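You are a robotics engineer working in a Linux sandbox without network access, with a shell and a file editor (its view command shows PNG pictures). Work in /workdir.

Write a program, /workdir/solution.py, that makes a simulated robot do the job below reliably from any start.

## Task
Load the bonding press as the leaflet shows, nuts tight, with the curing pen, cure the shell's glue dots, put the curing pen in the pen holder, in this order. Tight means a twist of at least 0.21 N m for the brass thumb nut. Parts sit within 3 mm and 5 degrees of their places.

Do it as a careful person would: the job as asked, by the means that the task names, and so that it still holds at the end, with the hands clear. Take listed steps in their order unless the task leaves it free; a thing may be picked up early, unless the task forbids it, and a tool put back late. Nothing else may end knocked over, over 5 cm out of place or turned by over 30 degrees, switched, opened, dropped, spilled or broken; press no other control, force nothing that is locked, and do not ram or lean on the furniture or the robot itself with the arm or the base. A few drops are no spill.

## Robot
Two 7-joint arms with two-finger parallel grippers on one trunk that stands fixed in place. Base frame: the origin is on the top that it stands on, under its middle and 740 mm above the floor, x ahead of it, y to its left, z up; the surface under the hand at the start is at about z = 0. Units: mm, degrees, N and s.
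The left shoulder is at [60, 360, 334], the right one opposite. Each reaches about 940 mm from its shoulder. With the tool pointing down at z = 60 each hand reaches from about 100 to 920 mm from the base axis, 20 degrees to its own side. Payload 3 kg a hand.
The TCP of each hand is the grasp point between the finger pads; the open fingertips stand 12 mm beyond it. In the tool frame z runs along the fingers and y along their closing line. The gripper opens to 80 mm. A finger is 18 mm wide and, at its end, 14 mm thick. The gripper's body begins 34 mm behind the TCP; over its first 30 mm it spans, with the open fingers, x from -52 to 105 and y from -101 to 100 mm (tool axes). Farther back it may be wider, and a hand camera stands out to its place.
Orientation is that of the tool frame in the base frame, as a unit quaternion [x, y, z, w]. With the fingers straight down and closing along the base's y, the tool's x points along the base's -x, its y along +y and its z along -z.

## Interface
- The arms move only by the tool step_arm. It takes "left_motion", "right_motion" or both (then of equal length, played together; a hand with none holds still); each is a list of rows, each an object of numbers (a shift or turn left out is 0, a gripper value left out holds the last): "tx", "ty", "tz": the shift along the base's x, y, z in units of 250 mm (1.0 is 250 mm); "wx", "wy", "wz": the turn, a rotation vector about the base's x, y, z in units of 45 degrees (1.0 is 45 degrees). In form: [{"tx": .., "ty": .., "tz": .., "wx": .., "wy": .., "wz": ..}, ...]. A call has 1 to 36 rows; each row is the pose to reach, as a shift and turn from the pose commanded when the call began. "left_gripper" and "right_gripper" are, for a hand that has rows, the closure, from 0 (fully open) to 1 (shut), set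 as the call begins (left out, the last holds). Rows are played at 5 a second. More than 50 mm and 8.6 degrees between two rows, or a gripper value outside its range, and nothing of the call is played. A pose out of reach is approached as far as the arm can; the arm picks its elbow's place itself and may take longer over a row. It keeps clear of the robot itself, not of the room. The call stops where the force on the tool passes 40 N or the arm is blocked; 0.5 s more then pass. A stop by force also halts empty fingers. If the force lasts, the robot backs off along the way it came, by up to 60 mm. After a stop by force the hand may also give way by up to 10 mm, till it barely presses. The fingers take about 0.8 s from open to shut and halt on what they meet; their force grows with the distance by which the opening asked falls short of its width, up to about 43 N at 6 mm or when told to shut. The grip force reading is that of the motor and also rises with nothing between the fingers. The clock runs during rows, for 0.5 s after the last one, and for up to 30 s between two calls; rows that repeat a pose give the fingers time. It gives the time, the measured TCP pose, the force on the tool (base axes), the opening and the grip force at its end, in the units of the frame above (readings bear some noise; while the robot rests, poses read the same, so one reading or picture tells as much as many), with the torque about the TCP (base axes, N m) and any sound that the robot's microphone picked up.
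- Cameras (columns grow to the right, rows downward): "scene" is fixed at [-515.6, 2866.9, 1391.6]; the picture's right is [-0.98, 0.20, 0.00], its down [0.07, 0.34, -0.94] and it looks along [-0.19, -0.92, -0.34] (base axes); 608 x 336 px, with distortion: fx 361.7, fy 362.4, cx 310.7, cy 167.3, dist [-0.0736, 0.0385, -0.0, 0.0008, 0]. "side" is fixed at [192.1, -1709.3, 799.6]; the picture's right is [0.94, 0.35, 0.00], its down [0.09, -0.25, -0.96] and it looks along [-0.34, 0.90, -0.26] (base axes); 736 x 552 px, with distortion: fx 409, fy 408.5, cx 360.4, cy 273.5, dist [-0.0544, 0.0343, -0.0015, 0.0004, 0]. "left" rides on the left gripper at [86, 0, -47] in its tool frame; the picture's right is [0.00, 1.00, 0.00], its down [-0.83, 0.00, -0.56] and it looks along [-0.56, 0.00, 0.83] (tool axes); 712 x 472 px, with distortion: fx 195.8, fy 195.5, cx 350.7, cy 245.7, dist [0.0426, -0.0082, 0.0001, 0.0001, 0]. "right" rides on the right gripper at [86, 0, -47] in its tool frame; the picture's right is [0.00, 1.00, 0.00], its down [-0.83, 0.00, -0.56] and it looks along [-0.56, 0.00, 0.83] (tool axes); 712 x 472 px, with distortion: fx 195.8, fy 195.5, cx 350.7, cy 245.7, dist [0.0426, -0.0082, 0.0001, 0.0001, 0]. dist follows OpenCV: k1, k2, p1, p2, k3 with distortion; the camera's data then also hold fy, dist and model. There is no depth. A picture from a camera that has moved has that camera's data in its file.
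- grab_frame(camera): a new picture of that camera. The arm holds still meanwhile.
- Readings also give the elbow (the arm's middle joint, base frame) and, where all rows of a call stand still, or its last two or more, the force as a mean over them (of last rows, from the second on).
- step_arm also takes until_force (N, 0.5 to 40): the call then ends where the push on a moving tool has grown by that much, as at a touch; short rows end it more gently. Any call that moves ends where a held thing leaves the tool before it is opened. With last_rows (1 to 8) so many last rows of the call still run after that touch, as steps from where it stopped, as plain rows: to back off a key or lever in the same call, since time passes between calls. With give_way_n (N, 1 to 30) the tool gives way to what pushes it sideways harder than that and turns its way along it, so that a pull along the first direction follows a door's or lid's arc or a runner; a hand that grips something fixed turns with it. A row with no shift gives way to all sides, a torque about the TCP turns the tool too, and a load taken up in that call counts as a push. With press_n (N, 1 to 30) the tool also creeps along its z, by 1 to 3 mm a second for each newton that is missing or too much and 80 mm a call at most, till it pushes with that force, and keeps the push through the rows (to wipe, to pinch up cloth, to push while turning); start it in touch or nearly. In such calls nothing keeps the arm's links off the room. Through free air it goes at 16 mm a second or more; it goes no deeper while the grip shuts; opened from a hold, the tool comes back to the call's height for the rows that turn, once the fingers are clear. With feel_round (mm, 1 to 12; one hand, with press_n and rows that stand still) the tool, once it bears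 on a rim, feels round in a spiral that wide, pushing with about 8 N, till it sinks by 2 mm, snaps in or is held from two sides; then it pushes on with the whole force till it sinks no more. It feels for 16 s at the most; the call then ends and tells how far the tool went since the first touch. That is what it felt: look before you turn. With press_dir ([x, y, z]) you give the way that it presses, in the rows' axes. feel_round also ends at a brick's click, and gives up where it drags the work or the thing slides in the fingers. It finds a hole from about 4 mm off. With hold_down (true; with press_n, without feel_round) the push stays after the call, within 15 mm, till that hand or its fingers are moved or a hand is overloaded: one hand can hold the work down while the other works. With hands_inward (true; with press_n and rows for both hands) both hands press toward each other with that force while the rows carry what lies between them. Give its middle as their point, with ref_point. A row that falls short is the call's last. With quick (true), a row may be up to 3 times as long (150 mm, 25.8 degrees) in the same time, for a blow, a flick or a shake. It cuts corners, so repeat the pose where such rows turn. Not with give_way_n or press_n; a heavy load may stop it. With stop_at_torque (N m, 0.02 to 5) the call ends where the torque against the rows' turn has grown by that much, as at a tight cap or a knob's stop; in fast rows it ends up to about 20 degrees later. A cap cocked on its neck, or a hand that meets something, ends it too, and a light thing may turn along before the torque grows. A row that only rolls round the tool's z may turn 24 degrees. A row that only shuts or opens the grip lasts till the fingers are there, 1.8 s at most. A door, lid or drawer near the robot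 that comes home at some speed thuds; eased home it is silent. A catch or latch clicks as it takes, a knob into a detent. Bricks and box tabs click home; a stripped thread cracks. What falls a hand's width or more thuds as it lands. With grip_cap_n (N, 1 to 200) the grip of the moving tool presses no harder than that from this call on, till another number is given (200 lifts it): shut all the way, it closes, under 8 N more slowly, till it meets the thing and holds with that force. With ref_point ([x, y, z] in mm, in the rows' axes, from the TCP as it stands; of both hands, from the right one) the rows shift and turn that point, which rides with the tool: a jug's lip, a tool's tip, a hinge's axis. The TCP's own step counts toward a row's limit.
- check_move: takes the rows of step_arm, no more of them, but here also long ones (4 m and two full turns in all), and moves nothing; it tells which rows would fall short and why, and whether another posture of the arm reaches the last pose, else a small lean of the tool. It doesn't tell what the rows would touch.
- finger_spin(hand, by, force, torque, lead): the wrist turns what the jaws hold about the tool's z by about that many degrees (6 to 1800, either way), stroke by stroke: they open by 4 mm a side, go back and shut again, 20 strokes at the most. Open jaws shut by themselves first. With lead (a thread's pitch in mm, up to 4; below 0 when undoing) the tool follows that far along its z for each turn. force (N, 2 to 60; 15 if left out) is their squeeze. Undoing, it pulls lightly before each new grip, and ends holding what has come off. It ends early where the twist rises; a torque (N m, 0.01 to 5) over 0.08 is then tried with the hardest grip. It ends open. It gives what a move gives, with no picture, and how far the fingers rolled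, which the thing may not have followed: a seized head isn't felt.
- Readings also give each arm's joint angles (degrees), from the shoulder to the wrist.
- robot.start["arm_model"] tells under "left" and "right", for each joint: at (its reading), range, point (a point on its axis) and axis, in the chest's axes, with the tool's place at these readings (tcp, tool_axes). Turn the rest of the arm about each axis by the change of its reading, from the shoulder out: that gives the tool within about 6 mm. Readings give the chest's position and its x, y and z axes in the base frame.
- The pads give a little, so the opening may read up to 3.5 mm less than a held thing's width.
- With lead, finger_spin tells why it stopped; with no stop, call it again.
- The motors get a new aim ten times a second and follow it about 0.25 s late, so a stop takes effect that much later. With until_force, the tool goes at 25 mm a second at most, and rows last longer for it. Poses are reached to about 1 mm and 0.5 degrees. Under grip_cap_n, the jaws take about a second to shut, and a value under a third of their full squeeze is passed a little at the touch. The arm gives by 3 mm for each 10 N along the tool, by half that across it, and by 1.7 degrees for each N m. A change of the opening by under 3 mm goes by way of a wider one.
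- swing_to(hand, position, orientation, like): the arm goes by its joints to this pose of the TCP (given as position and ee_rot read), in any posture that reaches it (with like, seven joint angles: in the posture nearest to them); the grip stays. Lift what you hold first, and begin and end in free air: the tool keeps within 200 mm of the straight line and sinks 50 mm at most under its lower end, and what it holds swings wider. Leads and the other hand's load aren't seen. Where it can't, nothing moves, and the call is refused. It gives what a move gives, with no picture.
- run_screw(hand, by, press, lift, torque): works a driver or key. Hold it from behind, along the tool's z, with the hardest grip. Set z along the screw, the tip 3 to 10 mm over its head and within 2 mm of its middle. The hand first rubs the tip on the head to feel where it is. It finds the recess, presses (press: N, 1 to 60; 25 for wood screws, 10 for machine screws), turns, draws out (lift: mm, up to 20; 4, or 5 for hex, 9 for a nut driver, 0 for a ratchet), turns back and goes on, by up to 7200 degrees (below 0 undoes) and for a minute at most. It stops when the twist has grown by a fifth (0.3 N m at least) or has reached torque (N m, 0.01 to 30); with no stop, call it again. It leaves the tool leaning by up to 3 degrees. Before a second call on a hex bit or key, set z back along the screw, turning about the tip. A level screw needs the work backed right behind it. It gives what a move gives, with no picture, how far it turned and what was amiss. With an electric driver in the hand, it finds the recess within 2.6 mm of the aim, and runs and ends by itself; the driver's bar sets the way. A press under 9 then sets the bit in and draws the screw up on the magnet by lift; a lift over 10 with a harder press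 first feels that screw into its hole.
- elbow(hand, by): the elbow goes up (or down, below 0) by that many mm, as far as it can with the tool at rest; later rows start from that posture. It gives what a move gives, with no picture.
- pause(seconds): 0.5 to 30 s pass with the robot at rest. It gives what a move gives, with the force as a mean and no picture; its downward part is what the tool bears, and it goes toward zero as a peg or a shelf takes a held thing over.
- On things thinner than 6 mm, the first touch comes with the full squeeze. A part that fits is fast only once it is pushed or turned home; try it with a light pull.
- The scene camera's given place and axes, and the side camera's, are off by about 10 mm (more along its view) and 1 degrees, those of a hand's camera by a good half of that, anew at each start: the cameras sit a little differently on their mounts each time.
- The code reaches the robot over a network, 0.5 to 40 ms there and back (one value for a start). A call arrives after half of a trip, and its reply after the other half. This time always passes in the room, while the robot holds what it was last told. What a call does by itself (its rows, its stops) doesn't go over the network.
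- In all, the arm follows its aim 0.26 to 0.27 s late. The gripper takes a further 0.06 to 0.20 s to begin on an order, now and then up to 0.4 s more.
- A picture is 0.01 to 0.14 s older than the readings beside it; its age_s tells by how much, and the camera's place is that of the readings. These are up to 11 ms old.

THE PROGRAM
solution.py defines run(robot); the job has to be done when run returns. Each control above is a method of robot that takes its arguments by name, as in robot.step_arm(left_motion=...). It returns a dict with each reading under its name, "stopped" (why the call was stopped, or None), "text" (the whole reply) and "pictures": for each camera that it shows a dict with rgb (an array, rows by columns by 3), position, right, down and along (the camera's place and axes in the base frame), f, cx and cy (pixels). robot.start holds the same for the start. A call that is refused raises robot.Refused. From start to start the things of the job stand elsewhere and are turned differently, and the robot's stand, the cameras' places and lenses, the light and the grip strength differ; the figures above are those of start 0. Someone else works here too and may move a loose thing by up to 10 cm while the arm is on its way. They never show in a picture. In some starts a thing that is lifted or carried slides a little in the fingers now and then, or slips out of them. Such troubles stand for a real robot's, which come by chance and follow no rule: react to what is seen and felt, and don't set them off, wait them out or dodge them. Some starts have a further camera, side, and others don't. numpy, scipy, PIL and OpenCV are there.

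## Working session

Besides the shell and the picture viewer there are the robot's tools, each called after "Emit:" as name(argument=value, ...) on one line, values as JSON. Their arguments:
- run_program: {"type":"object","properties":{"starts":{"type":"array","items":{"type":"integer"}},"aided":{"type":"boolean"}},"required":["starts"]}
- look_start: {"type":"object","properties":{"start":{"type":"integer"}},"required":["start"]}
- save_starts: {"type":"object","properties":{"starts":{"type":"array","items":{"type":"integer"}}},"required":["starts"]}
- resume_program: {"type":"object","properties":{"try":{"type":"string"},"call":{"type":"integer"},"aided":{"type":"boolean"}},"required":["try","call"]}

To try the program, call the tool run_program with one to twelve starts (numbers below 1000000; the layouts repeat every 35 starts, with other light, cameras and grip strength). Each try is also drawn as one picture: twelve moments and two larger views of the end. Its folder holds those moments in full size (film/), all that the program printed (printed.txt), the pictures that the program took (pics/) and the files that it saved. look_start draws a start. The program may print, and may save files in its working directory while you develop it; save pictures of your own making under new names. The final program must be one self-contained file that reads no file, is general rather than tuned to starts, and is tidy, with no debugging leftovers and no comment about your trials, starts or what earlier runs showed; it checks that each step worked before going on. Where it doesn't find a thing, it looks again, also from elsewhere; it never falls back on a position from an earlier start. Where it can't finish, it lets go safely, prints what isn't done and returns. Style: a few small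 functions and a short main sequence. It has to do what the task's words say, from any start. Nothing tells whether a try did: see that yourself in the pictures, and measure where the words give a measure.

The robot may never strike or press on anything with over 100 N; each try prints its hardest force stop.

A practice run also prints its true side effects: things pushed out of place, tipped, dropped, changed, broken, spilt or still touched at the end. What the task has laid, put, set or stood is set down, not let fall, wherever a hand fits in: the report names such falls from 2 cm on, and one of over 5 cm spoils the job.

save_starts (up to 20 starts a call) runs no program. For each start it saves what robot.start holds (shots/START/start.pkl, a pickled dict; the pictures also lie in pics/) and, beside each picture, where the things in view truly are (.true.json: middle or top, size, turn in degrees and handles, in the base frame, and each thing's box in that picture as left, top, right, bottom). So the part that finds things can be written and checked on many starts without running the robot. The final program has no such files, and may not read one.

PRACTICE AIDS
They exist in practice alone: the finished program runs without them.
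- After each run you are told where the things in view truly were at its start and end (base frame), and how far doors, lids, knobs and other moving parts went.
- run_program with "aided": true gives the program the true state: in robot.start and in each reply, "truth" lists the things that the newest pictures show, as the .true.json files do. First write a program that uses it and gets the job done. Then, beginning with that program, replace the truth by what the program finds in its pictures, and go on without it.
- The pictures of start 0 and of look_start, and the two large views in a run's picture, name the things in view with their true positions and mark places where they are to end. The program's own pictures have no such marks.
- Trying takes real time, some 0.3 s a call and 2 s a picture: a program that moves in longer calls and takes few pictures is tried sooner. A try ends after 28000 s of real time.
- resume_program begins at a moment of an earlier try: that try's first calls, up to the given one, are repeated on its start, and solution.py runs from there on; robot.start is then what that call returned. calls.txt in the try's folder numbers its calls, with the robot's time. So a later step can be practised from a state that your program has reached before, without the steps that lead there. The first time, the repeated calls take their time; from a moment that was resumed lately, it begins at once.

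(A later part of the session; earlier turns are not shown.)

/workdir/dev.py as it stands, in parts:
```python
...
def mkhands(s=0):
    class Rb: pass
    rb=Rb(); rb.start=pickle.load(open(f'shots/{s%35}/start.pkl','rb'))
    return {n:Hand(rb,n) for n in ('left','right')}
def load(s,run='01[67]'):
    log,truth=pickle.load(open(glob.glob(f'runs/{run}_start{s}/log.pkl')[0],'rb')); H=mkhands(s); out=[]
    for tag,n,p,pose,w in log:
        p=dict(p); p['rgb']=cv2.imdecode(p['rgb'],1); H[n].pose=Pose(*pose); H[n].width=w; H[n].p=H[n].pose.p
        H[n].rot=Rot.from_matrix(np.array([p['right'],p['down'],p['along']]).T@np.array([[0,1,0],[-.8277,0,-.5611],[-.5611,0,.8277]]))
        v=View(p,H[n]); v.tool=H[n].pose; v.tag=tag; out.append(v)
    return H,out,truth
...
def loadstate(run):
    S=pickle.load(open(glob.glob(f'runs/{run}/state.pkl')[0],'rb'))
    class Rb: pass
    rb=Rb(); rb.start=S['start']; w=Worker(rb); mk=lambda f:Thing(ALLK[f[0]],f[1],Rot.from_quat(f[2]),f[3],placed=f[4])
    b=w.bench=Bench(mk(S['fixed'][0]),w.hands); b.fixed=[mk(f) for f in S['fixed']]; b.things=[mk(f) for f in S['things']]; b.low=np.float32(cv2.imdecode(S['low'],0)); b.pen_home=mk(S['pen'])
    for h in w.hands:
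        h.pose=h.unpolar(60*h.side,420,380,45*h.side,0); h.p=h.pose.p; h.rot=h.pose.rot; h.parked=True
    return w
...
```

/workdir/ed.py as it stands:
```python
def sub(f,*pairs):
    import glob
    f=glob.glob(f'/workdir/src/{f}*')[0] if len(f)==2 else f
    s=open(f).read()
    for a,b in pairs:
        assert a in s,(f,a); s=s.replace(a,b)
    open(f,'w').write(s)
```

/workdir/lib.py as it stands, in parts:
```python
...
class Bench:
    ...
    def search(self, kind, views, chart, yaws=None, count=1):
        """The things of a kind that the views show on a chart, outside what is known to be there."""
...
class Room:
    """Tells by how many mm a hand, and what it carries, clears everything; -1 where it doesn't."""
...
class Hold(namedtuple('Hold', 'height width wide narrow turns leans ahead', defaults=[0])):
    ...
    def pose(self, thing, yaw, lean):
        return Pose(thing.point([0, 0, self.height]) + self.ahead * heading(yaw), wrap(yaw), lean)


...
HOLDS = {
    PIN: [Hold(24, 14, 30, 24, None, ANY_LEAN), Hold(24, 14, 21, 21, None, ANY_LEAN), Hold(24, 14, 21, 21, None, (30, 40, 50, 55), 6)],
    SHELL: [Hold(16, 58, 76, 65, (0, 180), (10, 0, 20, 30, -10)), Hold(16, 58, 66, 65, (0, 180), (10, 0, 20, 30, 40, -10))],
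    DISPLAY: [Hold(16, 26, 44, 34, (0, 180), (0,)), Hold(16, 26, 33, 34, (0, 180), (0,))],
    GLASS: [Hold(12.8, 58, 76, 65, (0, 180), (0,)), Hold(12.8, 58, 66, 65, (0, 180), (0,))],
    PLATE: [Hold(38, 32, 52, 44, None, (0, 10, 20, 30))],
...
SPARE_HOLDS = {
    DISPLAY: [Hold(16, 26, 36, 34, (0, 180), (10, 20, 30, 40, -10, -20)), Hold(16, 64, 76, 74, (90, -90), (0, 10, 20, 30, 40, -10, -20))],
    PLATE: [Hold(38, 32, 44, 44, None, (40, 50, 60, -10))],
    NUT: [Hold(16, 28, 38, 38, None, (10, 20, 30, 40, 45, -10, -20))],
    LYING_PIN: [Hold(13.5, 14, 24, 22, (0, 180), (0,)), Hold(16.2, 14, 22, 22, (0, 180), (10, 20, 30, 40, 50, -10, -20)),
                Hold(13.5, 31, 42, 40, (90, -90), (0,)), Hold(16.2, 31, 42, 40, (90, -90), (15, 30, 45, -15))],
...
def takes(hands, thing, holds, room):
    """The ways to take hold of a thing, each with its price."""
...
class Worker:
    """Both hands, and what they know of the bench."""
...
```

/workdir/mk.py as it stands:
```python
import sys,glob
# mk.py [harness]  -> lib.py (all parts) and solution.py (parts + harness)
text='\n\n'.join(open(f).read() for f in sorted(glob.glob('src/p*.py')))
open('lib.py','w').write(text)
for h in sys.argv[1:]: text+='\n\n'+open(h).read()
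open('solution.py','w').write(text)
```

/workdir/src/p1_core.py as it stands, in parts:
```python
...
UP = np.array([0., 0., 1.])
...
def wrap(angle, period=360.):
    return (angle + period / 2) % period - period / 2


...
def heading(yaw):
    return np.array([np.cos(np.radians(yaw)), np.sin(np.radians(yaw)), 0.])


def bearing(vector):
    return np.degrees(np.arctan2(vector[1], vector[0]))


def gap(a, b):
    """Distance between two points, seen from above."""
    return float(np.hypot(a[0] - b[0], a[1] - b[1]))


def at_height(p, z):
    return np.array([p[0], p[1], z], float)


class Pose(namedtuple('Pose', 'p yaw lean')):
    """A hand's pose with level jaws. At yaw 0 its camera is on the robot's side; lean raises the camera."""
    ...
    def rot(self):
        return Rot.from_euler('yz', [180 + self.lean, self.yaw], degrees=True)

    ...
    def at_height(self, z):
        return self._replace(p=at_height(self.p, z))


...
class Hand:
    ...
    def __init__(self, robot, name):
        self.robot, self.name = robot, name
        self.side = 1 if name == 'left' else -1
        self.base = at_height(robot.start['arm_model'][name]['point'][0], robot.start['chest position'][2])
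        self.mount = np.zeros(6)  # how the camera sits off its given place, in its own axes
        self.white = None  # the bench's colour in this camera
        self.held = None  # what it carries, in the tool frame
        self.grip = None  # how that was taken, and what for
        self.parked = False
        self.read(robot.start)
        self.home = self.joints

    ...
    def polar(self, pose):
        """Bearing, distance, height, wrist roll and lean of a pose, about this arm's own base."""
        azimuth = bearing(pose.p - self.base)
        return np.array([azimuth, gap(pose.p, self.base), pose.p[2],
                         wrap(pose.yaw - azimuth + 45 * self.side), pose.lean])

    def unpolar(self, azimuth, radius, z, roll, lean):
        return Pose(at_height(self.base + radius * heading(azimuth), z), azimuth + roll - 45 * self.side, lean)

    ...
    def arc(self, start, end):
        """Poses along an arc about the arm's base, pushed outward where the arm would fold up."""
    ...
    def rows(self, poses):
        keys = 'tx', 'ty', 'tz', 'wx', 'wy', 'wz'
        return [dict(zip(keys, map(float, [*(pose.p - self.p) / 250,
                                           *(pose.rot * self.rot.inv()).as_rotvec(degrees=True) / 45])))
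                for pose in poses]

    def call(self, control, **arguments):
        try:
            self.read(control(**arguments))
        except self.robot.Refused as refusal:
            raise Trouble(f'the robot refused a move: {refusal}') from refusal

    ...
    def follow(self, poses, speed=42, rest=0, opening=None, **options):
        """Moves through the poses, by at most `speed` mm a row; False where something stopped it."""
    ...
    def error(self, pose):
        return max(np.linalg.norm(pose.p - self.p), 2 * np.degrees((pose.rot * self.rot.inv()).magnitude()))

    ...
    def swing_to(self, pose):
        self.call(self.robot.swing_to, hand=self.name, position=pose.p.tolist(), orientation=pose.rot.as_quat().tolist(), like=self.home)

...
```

View /workdir/v/a.png

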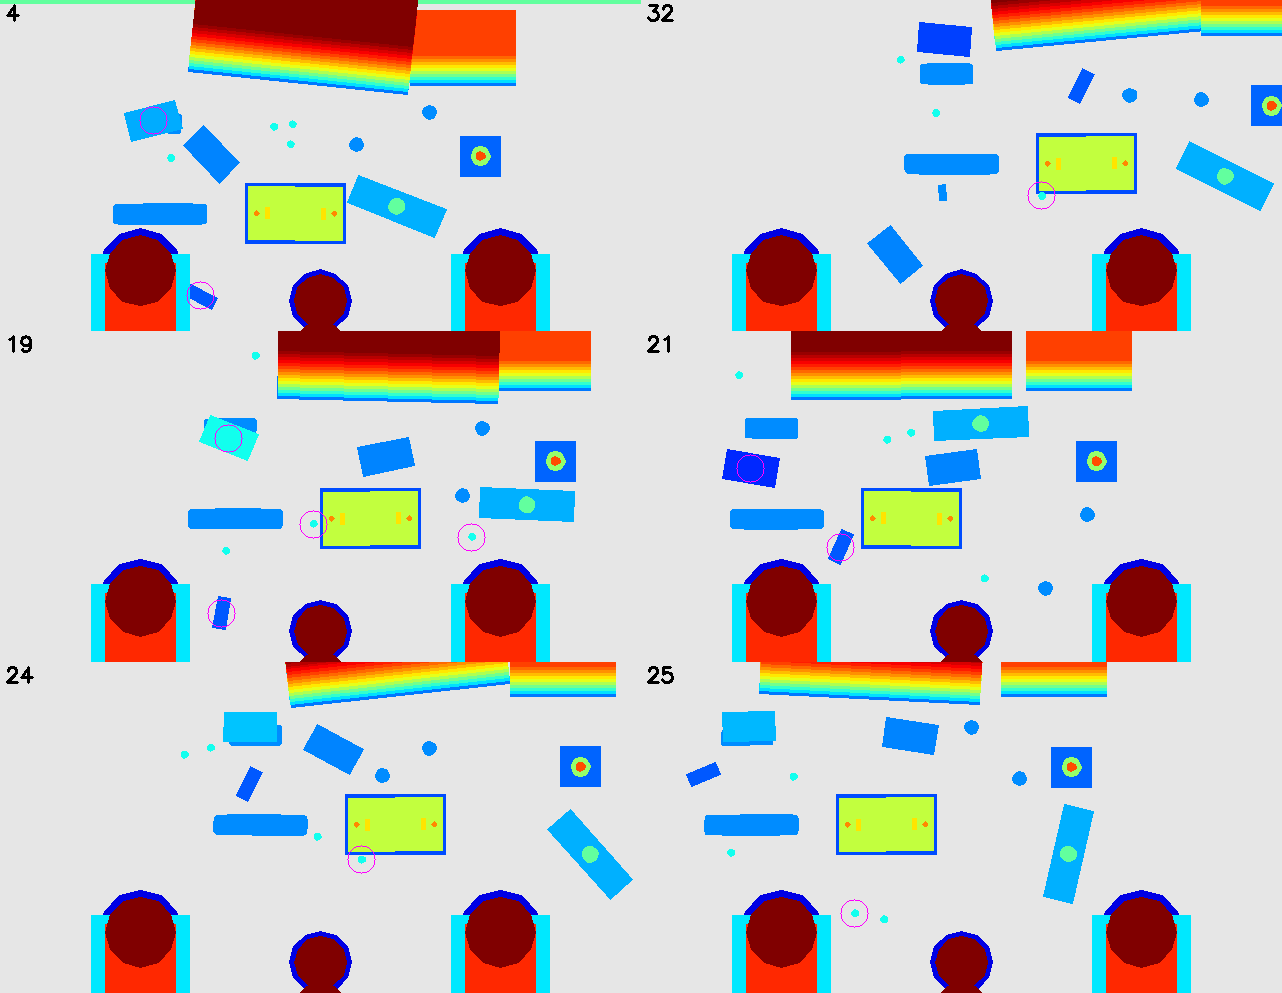

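```bash
cd /workdir && cat > t_why.py <<'E'
from dev import *
import re
F={4:[(8.6,240),(360,334)],32:[(210,-161)],19:[(214,13),(188,-303),(36,197)],21:[(168,241)],24:[(205,-83)],25:[(98,213)]}
for s,ps in F.items():
    w=loadstate(f'031_start{s}'); b=w.bench; C=pickle.load(open(f'runs/031_start{s}/checks.pkl','rb'))
    for p in ps:
        t=min(b.things,key=lambda t:gap(t.p,p)); room=Room(b,[t]); holds=HOLDS[t.kind]+SPARE_HOLDS.get(t.kind,[])
        T=sorted(takes(w.hands,t,holds,room),key=lambda o:o[0])
        free=[(round(pose.yaw),pose.lean) for hold in holds for lean in hold.leans for sw in hold.turns or range(0,360,15) if room(pose:=hold.pose(t,t.yaw+sw,lean),hold.wide)>=0]
        print(s,t.kind.name,t.p,'free',len(free),sorted(set(free))[:8] if len(T)==0 else '','takes',len(T),sorted({(h.name[0],round(pose.yaw),pose.lean) for _,h,_,pose in T})[:10])
        c=Counter((n[0],re.sub(r'.*?\(row \d+: (.*?);.*',r'\1',x)[:50]) for n,j,P,x in C if any(gap(q[0],t.p)<12 and q[0][2]<50 for q in P)); print('    ',dict(c))
w=loadstate('031_start24'); print({k:v for k,v in w.robot.start['arm_model']['left'].items()})
E
python t_why.py
```

```text
4 display [  8.55 240.11   0.  ] free 0 [] takes 0 []
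     {}
4 glass [359.68 334.36  12.88] free 4  takes 2 [('r', 104, 0)]
     {}
32 locating pin [ 209.74 -161.51    0.  ] free 4  takes 4 [('l', -180, 40), ('l', -180, 50), ('l', -180, 55), ('l', 165, 40)]
     {('l', "the arm would meet the robot's body"): 8}
19 locating pin [214.33  13.36   0.  ] free 0 [] takes 0 []
     {}
19 locating pin [ 188.21 -303.14    0.  ] free 49  takes 35 [('l', -180, -10), ('l', -180, 0), ('l', -165, -10), ('l', -165, 0), ('l', -150, -10), ('l', -150, 0), ('l', -135, -10), ('l', -135, 0), ('l', -120, 0), ('l', -30, 20)]
     {('l', "the arm would meet the robot's body"): 6, ('l', 'joint 7 at its end (1 is at the shoulder)'): 10, ('l', 'the arm would meet the other arm'): 2}
19 display [ 36.33 197.24   0.  ] free 2  takes 2 [('r', 80, -10), ('r', 80, 0)]
     {('r', 'the arm would meet the other arm'): 4, ('r', 'joint 2, 7 at its end (1 is at the shoulder)'): 1, ('r', "the arm would meet the robot's body"): 1}
21 display [168.4  240.84   0.  ] free 0 [] takes 0 []
     {}
24 locating pin [205.21 -82.85   0.  ] free 1  takes 1 [('l', -165, 40)]
     {('l', "the arm would meet the robot's body"): 2}
25 locating pin [ 97.72 212.94   0.  ] free 60  takes 40 [('r', -120, 10), ('r', -120, 20), ('r', -105, 20), ('r', -15, 20), ('r', -15, 30), ('r', -15, 40), ('r', 60, -10), ('r', 75, -10), ('r', 75, 0), ('r', 90, -10)]
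     {('r', "the arm would meet the robot's body"): 8, ('r', 'the arm would meet the other arm'): 24, ('r', 'joint 2, 7 at its end (1 is at the shoulder)'): 6}
{'at': [25.13, 28.92, 4.26, 80.1, -2.17, 71.03, 29.59], 'range': [[-164.0, 164.0], [-99.0, 99.0], [-164.0, 164.0], [6.0, 174.0], [-164.0, 164.0], [-33.0, 179.0], [-209.0, 119.0]], 'point': [[60.0, 360.0, 0.0], [60.0, 360.0, 0.0], [198.4, 295.1, 276.6], [261.0, 259.0, 236.8], [601.7, 69.3, 190.1], [601.7, 69.3, 190.1], [678.3, 25.9, 83.2]], 'axis': [[0.0, 0.0, -1.0], [0.4247, 0.9053, 0.0], [-0.4379, 0.2054, -0.8753], [0.4823, 0.8753, -0.0359], [-0.8227, 0.4667, 0.3246], [0.4934, 0.8698, 0.0], [-0.0004, 0.0002, 1.0]], 'slides': [False, False, False, False, False, False, False], 'tcp': [678.3, 25.8, -16.8], 'tool_axes': [[-1.0, -0.0005, -0.0004], [-0.0005, 1.0, -0.0002], [0.0004, -0.0002, -1.0]]}
```

```bash
cd /workdir && cat > t_chk.py <<'E'
from dev import *
import re
H=mkhands(0); R=[]
for f in glob.glob('runs/03[01]*/checks.pkl'):
    for n,j,P,x in pickle.load(open(f,'rb')):
        m=re.search(r'\(row (\d+): (.*?);',x); k=int(m[1])-1 if m else len(P)
        for i,q in enumerate(P[:k+1]):
            R.append((n,Pose(*q),'ok' if i<k else re.sub(r' \(1 is.*','',m[2])))
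def feats(n,q):
    h=H[n]; f=q.rot.apply(UP); w=q.p-207*f; rel=w-h.base; o=at_height(rel,0)-(at_height(rel,0)@f)*f
    span=np.linalg.norm(rel-88*o/np.linalg.norm(o)); t=np.clip(-(h.base[:2]@rel[:2])/(rel[:2]@rel[:2]),0,1)
    return span,np.linalg.norm(h.base[:2]+t*rel[:2]),gap(w,h.base*[1,-1,1]),w[2],h.polar(q)[3]*h.side,q.lean,np.hypot(*rel[:2]),wrap(q.yaw-bearing(rel))*h.side
F=np.array([feats(n,q) for n,q,_ in R]); L=np.array([r[2] for r in R])
print('span trunk other wz roll lean wr relyaw')
for l,c in Counter(L).most_common(9): print(l,c); print(np.percentile(F[L==l],[0,3,50,97,100],axis=0).round().T.tolist())
for n,j,P,x in pickle.load(open('runs/031_start32/checks.pkl','rb'))[-40:-8:6]: print(n,Pose(*P[-1]),len(P),x[:250])
E
python t_chk.py
```

```text
span trunk other wz roll lean wr relyaw
ok 45326
[[230.0, 290.0, 445.0, 602.0, 719.0], [38.0, 174.0, 365.0, 365.0, 365.0], [142.0, 277.0, 847.0, 1103.0, 1117.0], [142.0, 253.0, 586.0, 589.0, 634.0], [-79.0, -23.0, 33.0, 97.0, 150.0], [-20.0, -3.0, 0.0, 40.0, 70.0], [287.0, 356.0, 459.0, 645.0, 757.0], [-106.0, -64.0, -11.0, 49.0, 105.0]]
the arm would meet the robot's body 298
[[241.0, 264.0, 485.0, 596.0, 656.0], [78.0, 131.0, 227.0, 327.0, 351.0], [190.0, 210.0, 372.0, 591.0, 654.0], [157.0, 197.0, 394.0, 589.0, 611.0], [-65.0, -55.0, -19.0, 79.0, 144.0], [-13.0, -9.0, 0.0, 50.0, 60.0], [284.0, 337.0, 524.0, 664.0, 735.0], [-102.0, -91.0, -62.0, 16.0, 84.0]]
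the arm would meet the other arm 259
[[405.0, 440.0, 539.0, 640.0, 698.0], [31.0, 76.0, 149.0, 180.0, 205.0], [140.0, 152.0, 209.0, 257.0, 306.0], [258.0, 306.0, 364.0, 589.0, 607.0], [-10.0, -5.0, 67.0, 148.0, 150.0], [-15.0, -10.0, 0.0, 30.0, 40.0], [493.0, 514.0, 600.0, 721.0, 734.0], [-55.0, -50.0, 22.0, 103.0, 105.0]]
joint 7 at its end 105
[[267.0, 278.0, 579.0, 657.0, 673.0], [136.0, 154.0, 266.0, 354.0, 364.0], [263.0, 296.0, 462.0, 735.0, 794.0], [248.0, 282.0, 584.0, 588.0, 588.0], [-73.0, -64.0, -33.0, -8.0, -7.0], [-9.0, -9.0, 0.0, 59.0, 60.0], [352.0, 363.0, 612.0, 693.0, 712.0], [-110.0, -100.0, -73.0, -48.0, -47.0]]
joint 2, 7 at its end 100
[[264.0, 342.0, 483.0, 550.0, 577.0], [129.0, 259.0, 338.0, 362.0, 364.0], [317.0, 482.0, 626.0, 743.0, 782.0], [352.0, 367.0, 585.0, 599.0, 632.0], [-70.0, -65.0, -50.0, -31.0, -24.0], [-13.0, -8.0, 6.0, 40.0, 50.0], [349.0, 387.0, 503.0, 595.0, 639.0], [-111.0, -110.0, -94.0, -70.0, -50.0]]
the arm is stretched 30
[[721.0, 721.0, 728.0, 730.0, 732.0], [168.0, 169.0, 199.0, 222.0, 230.0], [237.0, 238.0, 310.0, 360.0, 377.0], [573.0, 575.0, 585.0, 588.0, 588.0], [13.0, 26.0, 81.0, 126.0, 127.0], [0.0, 0.0, 0.0, 20.0, 20.0], [752.0, 755.0, 770.0, 773.0, 773.0], [-29.0, -17.0, 36.0, 81.0, 82.0]]
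joint 4, 7 at its end 7
[[267.0, 274.0, 329.0, 341.0, 341.0], [139.0, 139.0, 145.0, 160.0, 160.0], [335.0, 335.0, 345.0, 388.0, 391.0], [267.0, 267.0, 281.0, 321.0, 327.0], [-30.0, -28.0, -20.0, -20.0, -20.0], [30.0, 32.0, 50.0, 55.0, 55.0], [351.0, 357.0, 400.0, 408.0, 408.0], [-58.0, -56.0, -44.0, -43.0, -43.0]]
joint 5, 6 at its end 1
[[502.0, 502.0, 502.0, 502.0, 502.0], [254.0, 254.0, 254.0, 254.0, 254.0], [409.0, 409.0, 409.0, 409.0, 409.0], [234.0, 234.0, 234.0, 234.0, 234.0], [-40.0, -40.0, -40.0, -40.0, -40.0], [60.0, 60.0, 60.0, 60.0, 60.0], [577.0, 577.0, 577.0, 577.0, 577.0], [-67.0, -67.0, -67.0, -67.0, -67.0]]
joint 2, 4 at its end 1
[[234.0, 234.0, 234.0, 234.0, 234.0], [263.0, 263.0, 263.0, 263.0, 263.0], [502.0, 502.0, 502.0, 502.0, 502.0], [348.0, 348.0, 348.0, 348.0, 348.0], [-41.0, -41.0, -41.0, -41.0, -41.0], [30.0, 30.0, 30.0, 30.0, 30.0], [319.0, 319.0, 319.0, 319.0, 319.0], [-67.0, -67.0, -67.0, -67.0, -67.0]]
left Pose(p=array([520., 145.,  16.]), yaw=np.float64(-60.0), lean=0) 23 every row is in reach
left Pose(p=array([520., 145.,  16.]), yaw=np.float64(-60.0), lean=0) 23 every row is in reach
left Pose(p=array([ 274.76, -328.01,  122.  ]), yaw=np.float64(-119.98572867022449), lean=0) 36 left hand would fall short: row 35, 36 (row 35: the arm would meet the other arm; short by 119.0 mm and 0.0 degrees; no clear posture reaches the last pose from here; it does with the tool turned by [-14.0, -4.0, 0.0] degrees about the base axes)
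left Pose(p=array([ 274.76, -328.01,  122.  ]), yaw=np.float64(-164.9857286702245), lean=0) 36 left hand would fall short: row 28, 29, 30, 31, 32, 33, 34, 35, 36 (row 28: joint 7 at its end (1 is at the shoulder); short by 13.0 mm and 131.0 degrees; no clear posture reaches the last pose from here; it does with the tool turned by [-14.0, -4.0,
left Pose(p=array([ 274.76, -328.01,  122.  ]), yaw=np.float64(150.0142713297755), lean=0) 36 left hand would fall short: row 24, 25, 26, 27, 28, 29, 30, 31, 32, 33, 34, 35, 36 (row 24: joint 7 at its end (1 is at the shoulder); short by 21.0 mm and 105.0 degrees; another posture of the arm reaches the last pose)
left Pose(p=array([ 274.76, -328.01,  122.  ]), yaw=np.float64(105.01427132977551), lean=0) 36 left hand would fall short: row 21, 22, 23, 24, 25, 26, 27, 28, 29, 30, 31, 32, 33, 34, 35, 36 (row 21: joint 2, 7 at its end (1 is at the shoulder); short by 18.0 mm and 87.0 degrees; no clear posture reaches the last pose from here; it does with th
```

```bash
cd /workdir && python -u - <<'E'
from ed import sub
sub('p1',("""        keys = 'tx', 'ty', 'tz', 'wx', 'wy', 'wz'
        return [dict(zip(keys, map(float, [*(pose.p - self.p) / 250,
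                                           *(pose.rot * self.rot.inv()).as_rotvec(degrees=True) / 45])))
                for pose in poses]
""","""        rows, last = [], np.zeros(3)
        for pose in poses:
            spin = (pose.rot * self.rot.inv()).as_rotvec(degrees=True)
            if np.linalg.norm(spin - last) > 180:  # a turn that goes on past half a circle
                spin *= 1 - 360 / np.linalg.norm(spin)
            rows.append(dict(zip(('tx', 'ty', 'tz', 'wx', 'wy', 'wz'), map(float, [*(pose.p - self.p) / 250, *spin / 45]))))
            last = spin
        return rows
"""))
import glob,json
out={}
for s in range(35):
    for f in glob.glob(f'shots/{s}/pics/*.true.json')+glob.glob(f'shots/{s}/*.true.json'):
        T=json.load(open(f)); T=T if isinstance(T,list) else T.get('things',T)
        for t in T:
            if t['name']=='pen holder': c=t.get('centre') or t.get('top'); out[s]=(round(c[0]-115),round(c[1]+370))
print(out)
E
cat > h_t.py <<'E'
import re
def run(robot):
    w = Worker(robot); L, R = w.hands
    for h in w.hands: h.follow([h.pose.at_height(380)])
    def ok(h, poses):
        poses = poses if len(poses) <= 36 else [poses[int(k)] for k in np.linspace(0, len(poses) - 1, 36)]
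        t = robot.check_move(**{h.name + '_motion': h.rows(poses)})['text']
        m = re.search(r'\(row (\d+): (.*?);', t)
        return (int(m[1]) - 1, m[2]) if m else (len(poses), '')
    L.follow(L.arc(L.pose, Pose(np.array([450., 150, 200]), -30, 0)))
    for az, r, z in (-60, 420, 380), (-60, 600, 380), (-90, 420, 380), (-90, 600, 380), (-30, 420, 600), (-30, 600, 450), (0, 350, 700), (-120, 450, 380), (-150, 400, 450):
        goal = R.unpolar(az, r, z, -45, 0)
        if az < -100: break
        R.follow(R.arc(R.pose, goal))
        out = []
        for a, yaw, zz in (8, -70, 122), (8, -20, 122), (8, -130, 122), (35, -70, 122), (60, -70, 122), (25, -70, 20), (70, -70, 20):
            rs = np.arange(330, 120, -10)
            line = [Pose(at_height(R.base + q * heading(a), zz), yaw, 0) for q in rs]
            pre = L.arc(L.pose, line[0])[::2][:-1]
            k, why = ok(L, pre + line); k -= len(pre)
            out.append(f'{rs[k-1] if k > 0 else "-"}{why[-3:]}')
        print(az, r, z, round(R.error(goal)), R.joints[:4], *out)
    robot.grab_frame(camera='scene')
E
python mk.py h_t.py
```

```text
{0: (275, 50), 1: (275, 50), 2: (275, -50), 3: (275, -50), 4: (175, 50), 5: (275, 50), 6: (275, 50), 7: (275, -50), 8: (275, 100), 9: (275, 50), 10: (275, 50), 11: (225, 0), 12: (225, 150), 13: (275, -50), 14: (275, -50), 15: (275, -50), 16: (275, -150), 17: (275, -50), 18: (275, 50), 19: (225, -100), 20: (225, 0), 21: (225, 100), 22: (275, -150), 23: (275, -150), 24: (275, -150), 25: (275, 150), 26: (275, 0), 27: (275, -50), 28: (275, 100), 29: (275, -150), 30: (275, -150), 31: (275, 100), 32: (275, -250), 33: (275, 250), 34: (275, 50)}
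```

View /workdir/start0/pics/000_side.png

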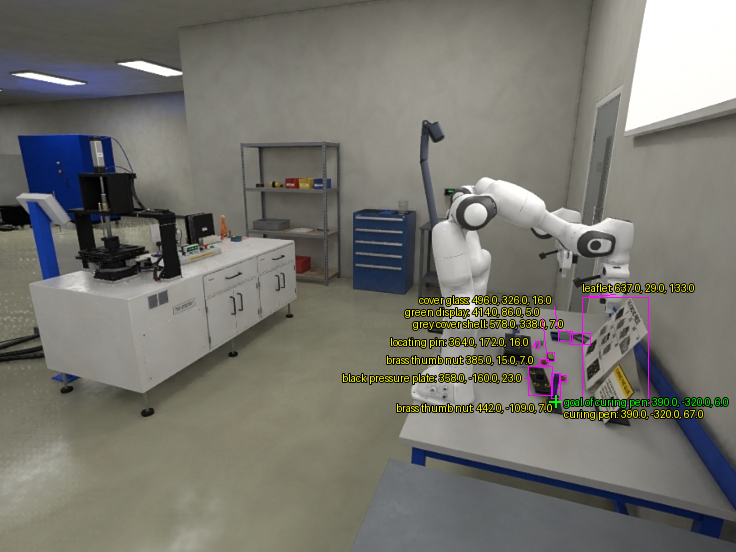

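Emit:
run_program(starts=[32], aided=true)

```text
start 32: the program ran to its end; ended at 23 s after 60 calls; force stops 0; side effects: none; picture: runs/032_start32/film.png
truly, at the start (base frame, mm): locating pin middle [376.0, 51.0, 16.0], turned -106.0 degrees; locating pin middle [484.0, 122.0, 16.0], turned 7.0 degrees; locating pin middle [211.0, -161.0, 16.0], turned 114.0 degrees; grey cover shell middle [93.0, 132.0, 7.0], turned -142.0 degrees; green display middle [430.0, -240.0, 5.0], turned -27.0 degrees; cover glass middle [524.0, 35.0, 2.0], turned -95.0 degrees; black pressure plate middle [249.0, -527.0, 23.0], turned 64.0 degrees; brass thumb nut middle [403.0, -480.0, 7.0], turned -24.0 degrees; brass thumb nut middle [412.0, -337.0, 7.0], turned -20.0 degrees; curing pen middle [390.0, -620.0, 67.0], turned -90.0 degrees; pen holder top [390.0, -620.0, 6.0], turned -90.0 degrees; leaflet middle [621.0, -279.0, 133.0], turned -85.0 degrees
truly, at the end (base frame, mm): locating pin middle [376.0, 51.0, 16.0], turned -106.0 degrees; locating pin middle [484.0, 122.0, 16.0], turned 7.0 degrees; locating pin middle [217.0, 38.0, 7.0], turned 91.0 degrees; locating pin middle [211.0, -161.0, 16.0], turned 114.0 degrees; grey cover shell middle [93.0, 132.0, 7.0], turned -142.0 degrees; green display middle [430.0, -240.0, 5.0], turned -27.0 degrees; cover glass middle [524.0, 35.0, 2.0], turned -95.0 degrees; black pressure plate middle [249.0, -527.0, 23.0], turned 64.0 degrees; brass thumb nut middle [403.0, -480.0, 7.0], turned -24.0 degrees; brass thumb nut middle [412.0, -337.0, 7.0], turned -20.0 degrees; curing pen middle [390.0, -620.0, 67.0], turned -90.0 degrees; pen holder top [390.0, -620.0, 6.0], turned -90.0 degrees
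-60 420 380 2 [-50.0, -24.8, -8.8, 136.4] 240arm 250arm 230arm 200arm 190arm 210ody 160ody
-60 600 380 4 [-48.7, 7.4, -11.6, 102.5] 240arm 250arm 230arm 200arm 190arm 210ody 160ody
-90 420 380 2 [-66.8, -26.0, -20.5, 136.6] 240arm 240arm 230arm 200arm 180arm 210ody 160ody
-90 600 380 4 [-65.1, 9.3, -26.8, 100.7] 230arm 240arm 220arm 190arm 170arm 210ody 160ody
-30 420 600 4 [-35.8, -20.6, 4.7, 100.1] 230arm 240arm 220arm 190arm 200arm 210ody 160ody
-30 600 450 2 [-34.5, 7.1, 4.6, 92.1] 240arm 240arm 230arm 190arm 200arm 210ody 160ody
0 350 700 4 [-23.4, -24.2, 14.6, 86.3] 220arm 220arm 210arm 190arm 200arm 210ody 160arm
```

```bash
cd /workdir && python - <<'E'
from ed import sub
sub('h_t.py',("(-60, 420, 380), (-60, 600, 380), (-90, 420, 380), (-90, 600, 380), (-30, 420, 600), (-30, 600, 450), (0, 350, 700), (-120, 450, 380), (-150, 400, 450)",
"(0, 350, 700), (15, 350, 700), (30, 350, 700), (45, 350, 700), (30, 250, 750), (15, 250, 750), (0, 250, 750), (-60, 450, 600), (-100, 550, 450), (-130, 550, 450), (-160, 550, 450)"),
("        if az < -100: break\n",""),
("(8, -70, 122), (8, -20, 122), (8, -130, 122), (35, -70, 122), (60, -70, 122), (25, -70, 20), (70, -70, 20)","[(8.5, y, zz) for zz in (115, 160) for y in (30, -20, -70, -120, -170)]"),
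("np.arange(330, 120, -10)","[300, 260, *range(245, 170, -5)]"),("    robot.grab_frame(camera='scene')\n",""))
E
python mk.py h_t.py
```

```text
(no output)
```

Emit:
run_program(starts=[32], aided=true)

```text
start 32: the program ran to its end; ended at 30 s after 124 calls; force stops 0; side effects: none; picture: runs/033_start32/film.png
truly, at the start (base frame, mm): locating pin middle [376.0, 51.0, 16.0], turned -106.0 degrees; locating pin middle [484.0, 122.0, 16.0], turned 7.0 degrees; locating pin middle [211.0, -161.0, 16.0], turned 114.0 degrees; grey cover shell middle [93.0, 132.0, 7.0], turned -142.0 degrees; green display middle [430.0, -240.0, 5.0], turned -27.0 degrees; cover glass middle [524.0, 35.0, 2.0], turned -95.0 degrees; black pressure plate middle [249.0, -527.0, 23.0], turned 64.0 degrees; brass thumb nut middle [403.0, -480.0, 7.0], turned -24.0 degrees; brass thumb nut middle [412.0, -337.0, 7.0], turned -20.0 degrees; curing pen middle [390.0, -620.0, 67.0], turned -90.0 degrees; pen holder top [390.0, -620.0, 6.0], turned -90.0 degrees; leaflet middle [621.0, -279.0, 133.0], turned -85.0 degrees
truly, at the end (base frame, mm): locating pin middle [376.0, 51.0, 16.0], turned -106.0 degrees; locating pin middle [484.0, 122.0, 16.0], turned 7.0 degrees; grey cover shell middle [93.0, 132.0, 7.0], turned -142.0 degrees; green display middle [430.0, -240.0, 5.0], turned -27.0 degrees; cover glass middle [524.0, 35.0, 2.0], turned -95.0 degrees; black pressure plate middle [249.0, -527.0, 23.0], turned 64.0 degrees; brass thumb nut middle [403.0, -480.0, 7.0], turned -24.0 degrees; brass thumb nut middle [412.0, -337.0, 7.0], turned -20.0 degrees; curing pen middle [390.0, -620.0, 67.0], turned -90.0 degrees; pen holder top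 [390.0, -620.0, 6.0], turned -90.0 degrees
0 350 700 2 [-23.2, -23.4, 14.4, 84.8] 225arm 220arm 215arm 205arm 200arm 230arm 220arm 215arm 215arm 210arm
15 350 700 4 [-19.3, -24.2, 21.0, 84.5] 220arm 210arm 205arm 200arm 195arm 220arm 215arm 210arm 205arm 200arm
30 350 700 1 [-13.2, -25.8, 25.5, 83.9] 215arm 200arm 200arm 190arm 185arm 215arm 205arm 200arm 200arm 195arm
45 350 700 2 [-8.8, -29.1, 30.1, 84.6] 205arm 195arm 200ody 180arm 175 205arm 195arm 190arm 190arm 185arm
30 250 750 2 [-11.1, -32.9, 16.9, 80.0] 210arm 200arm 200ody 185arm 180arm 210arm 200arm 195arm 190arm 190arm
15 250 750 2 [-15.5, -30.9, 13.4, 79.3] 215arm 205arm 200arm 195arm 185arm 215arm 210arm 205arm 200arm 195arm
0 250 750 3 [-21.6, -29.9, 9.7, 79.3] 220arm 215arm 205arm 200arm 195arm 225arm 215arm 210arm 205arm 205arm
-60 450 600 2 [-41.4, -15.6, -15.0, 95.1] 245arm 240arm 230arm 220arm 220arm 260arm 245arm 240arm 235arm 225arm
-100 550 450 4 [-59.1, -2.8, -39.7, 103.1] 245arm 230arm 225arm 220arm 220arm 260arm 245arm 240arm 230arm 225arm
-130 550 450 3 [-72.6, -4.3, -55.4, 104.3] 230arm 220arm 215arm 200arm 195arm 240arm 230arm 220arm 215arm 210arm
-160 550 450 1 [-91.3, -6.6, -65.4, 104.3] 215arm 195arm 200ody 195arm 195arm 220arm 200arm 195arm 195arm 195arm
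```

```bash
cd /workdir && cat > h_t.py <<'E'
import re
def run(robot):
    w = Worker(robot); L, R = w.hands
    for h in w.hands: h.follow([h.pose.at_height(380)])
    def ok(h, poses):
        poses = poses if len(poses) <= 36 else [poses[int(k)] for k in np.linspace(0, len(poses) - 1, 36)]
        t = robot.check_move(**{h.name + '_motion': h.rows(poses)})['text']
        m = re.search(r'\(row (\d+): (.*?);', t)
        return (int(m[1]) - 1, m[2]) if m else (len(poses), '')
    for A, B in (L, R), (R, L):
        s = B.side
        B.follow(B.arc(B.pose, B.unpolar(60 * s, 560, 380, 45 * s, 0)))
        A.follow(A.arc(A.pose, Pose(np.array([450., -150 * s, 200]), 30 * s, 0)))
        for j1 in None, 0, 25, 50, -110:
            goal = B.unpolar(60 * s, 560, 380, 45 * s, 0)
            B.follow(B.arc(B.pose, goal)); t = B.reply['clock']
            if j1 is not None:
                j = B.joints; like = [j1, 0, j[0] + j[2] - j1] + j[3:]
                B.call(robot.swing_to, hand=B.name, position=goal.p.tolist(), orientation=goal.rot.as_quat().tolist(), like=like)
            out = []
            for a, yaw, zz in [(8.5, y, 130) for y in (30, -20, -70, -120)] + [(35, -70, 122), (60, -70, 122), (90, -70, 122)]:
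                rs = [300, 260, *range(240, 120, -10)]
                line = [Pose(at_height(B.base + q * heading(-a * s), zz), -yaw * s, 0) for q in rs]
                pre = A.arc(A.pose, line[0])[::2][:-1]
                k, why = ok(A, pre + line); k -= len(pre)
                out.append(f'{rs[k-1] if k > 0 else "-"}{why[-3:]}')
            print(B.name, j1, round(B.reply['clock'] - t), round(B.error(goal)), B.joints, *out)
            if j1 == 25:
                for q in (0, 450, 150, 0), (-30, 330, 150, 20), (20, 400, 150, 0):
                    B.follow(B.arc(B.pose, B.unpolar(q[0] * s, q[1], 350, 45 * s, q[3]))) if q[0] > 0 else None
                print('   ', B.joints, B.reply[B.name + '_elbow'])
        B.swing_to(goal)
        A.follow(A.arc(A.pose, A.unpolar(-60 * s, 560, 380, -45 * s, 0)))
E
python mk.py h_t.py
```

```text
(no output)
```

Emit:
run_program(starts=[32], aided=true)

```text
start 32: the program ran to its end; ended at 71 s after 100 calls; force stops 0; side effects: none; picture: runs/034_start32/film.png
truly, at the start (base frame, mm): locating pin middle [376.0, 51.0, 16.0], turned -106.0 degrees; locating pin middle [484.0, 122.0, 16.0], turned 7.0 degrees; locating pin middle [211.0, -161.0, 16.0], turned 114.0 degrees; grey cover shell middle [93.0, 132.0, 7.0], turned -142.0 degrees; green display middle [430.0, -240.0, 5.0], turned -27.0 degrees; cover glass middle [524.0, 35.0, 2.0], turned -95.0 degrees; black pressure plate middle [249.0, -527.0, 23.0], turned 64.0 degrees; brass thumb nut middle [403.0, -480.0, 7.0], turned -24.0 degrees; brass thumb nut middle [412.0, -337.0, 7.0], turned -20.0 degrees; curing pen middle [390.0, -620.0, 67.0], turned -90.0 degrees; pen holder top [390.0, -620.0, 6.0], turned -90.0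 degrees; leaflet middle [621.0, -279.0, 133.0], turned -85.0 degrees
truly, at the end (base frame, mm): locating pin middle [376.0, 51.0, 16.0], turned -106.0 degrees; locating pin middle [484.0, 122.0, 16.0], turned 7.0 degrees; grey cover shell middle [93.0, 132.0, 7.0], turned -142.0 degrees; green display middle [430.0, -240.0, 5.0], turned -27.0 degrees; cover glass middle [524.0, 35.0, 2.0], turned -95.0 degrees; black pressure plate middle [249.0, -527.0, 23.0], turned 64.0 degrees; brass thumb nut middle [403.0, -480.0, 7.0], turned -24.0 degrees; brass thumb nut middle [412.0, -337.0, 7.0], turned -20.0 degrees; curing pen middle [390.0, -620.0, 67.0], turned -90.0 degrees; pen holder top [390.0, -620.0, 6.0], turned -90.0 degrees
right None 0 1 [-46.5, 0.5, -13.5, 110.8, 0.2, 68.8, 0.0] 260arm 240arm 240arm 230arm 200arm 190arm 150arm
right 0 3 1 [-46.5, 0.4, -13.6, 110.8, 0.2, 68.9, -0.1] 260arm 240arm 240arm 230arm 200arm 190arm 160arm
right 25 3 1 [18.4, 2.5, -79.4, 110.8, 2.8, 69.0, -1.9] 190arm 160arm 180arm 160ody 170arm 160ody 190arm
    [22.8, -34.4, -37.7, 142.3, -22.3, 67.7, 19.2] [-33.8, -455.7, 632.4]
right 50 2 0 [45.6, -1.1, -105.2, 111.0, -1.0, 68.7, 0.7] 180arm 160arm 180arm 150arm 170arm 160ody 160arm
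right -110 5 1 [-4.1, 0.2, -55.9, 111.2, 0.0, 68.4, -0.1] 210arm 200arm 190arm 190arm 170arm 180arm 200arm
left None 0 1 [-25.4, 0.5, -34.8, 110.9, 0.4, 68.6, -0.2] 240arm 230arm 230arm 220arm 180arm 200arm 190arm
left 0 1 1 [-25.4, 0.3, -34.7, 111.1, 0.4, 68.5, -0.1] 240arm 230arm 230arm 220arm 180arm 200arm 190arm
left 25 2 1 [18.7, 2.0, -79.5, 110.9, 2.0, 69.0, -1.4] 180arm 160arm 170arm 160ody 170arm 160ody 190arm
    [23.0, -34.5, -38.2, 142.0, -22.1, 67.6, 18.4] [-37.6, 455.4, 630.2]
left 50 2 1 [40.5, -1.3, -100.0, 111.0, -1.3, 68.7, 0.9] 190arm 160arm 180arm 170arm 170arm 160ody 160arm
left -110 5 1 [-5.1, 0.6, -55.0, 110.9, 0.6, 69.0, -0.5] 220arm 200arm 200arm 190arm 180ody 190arm 200arm
```

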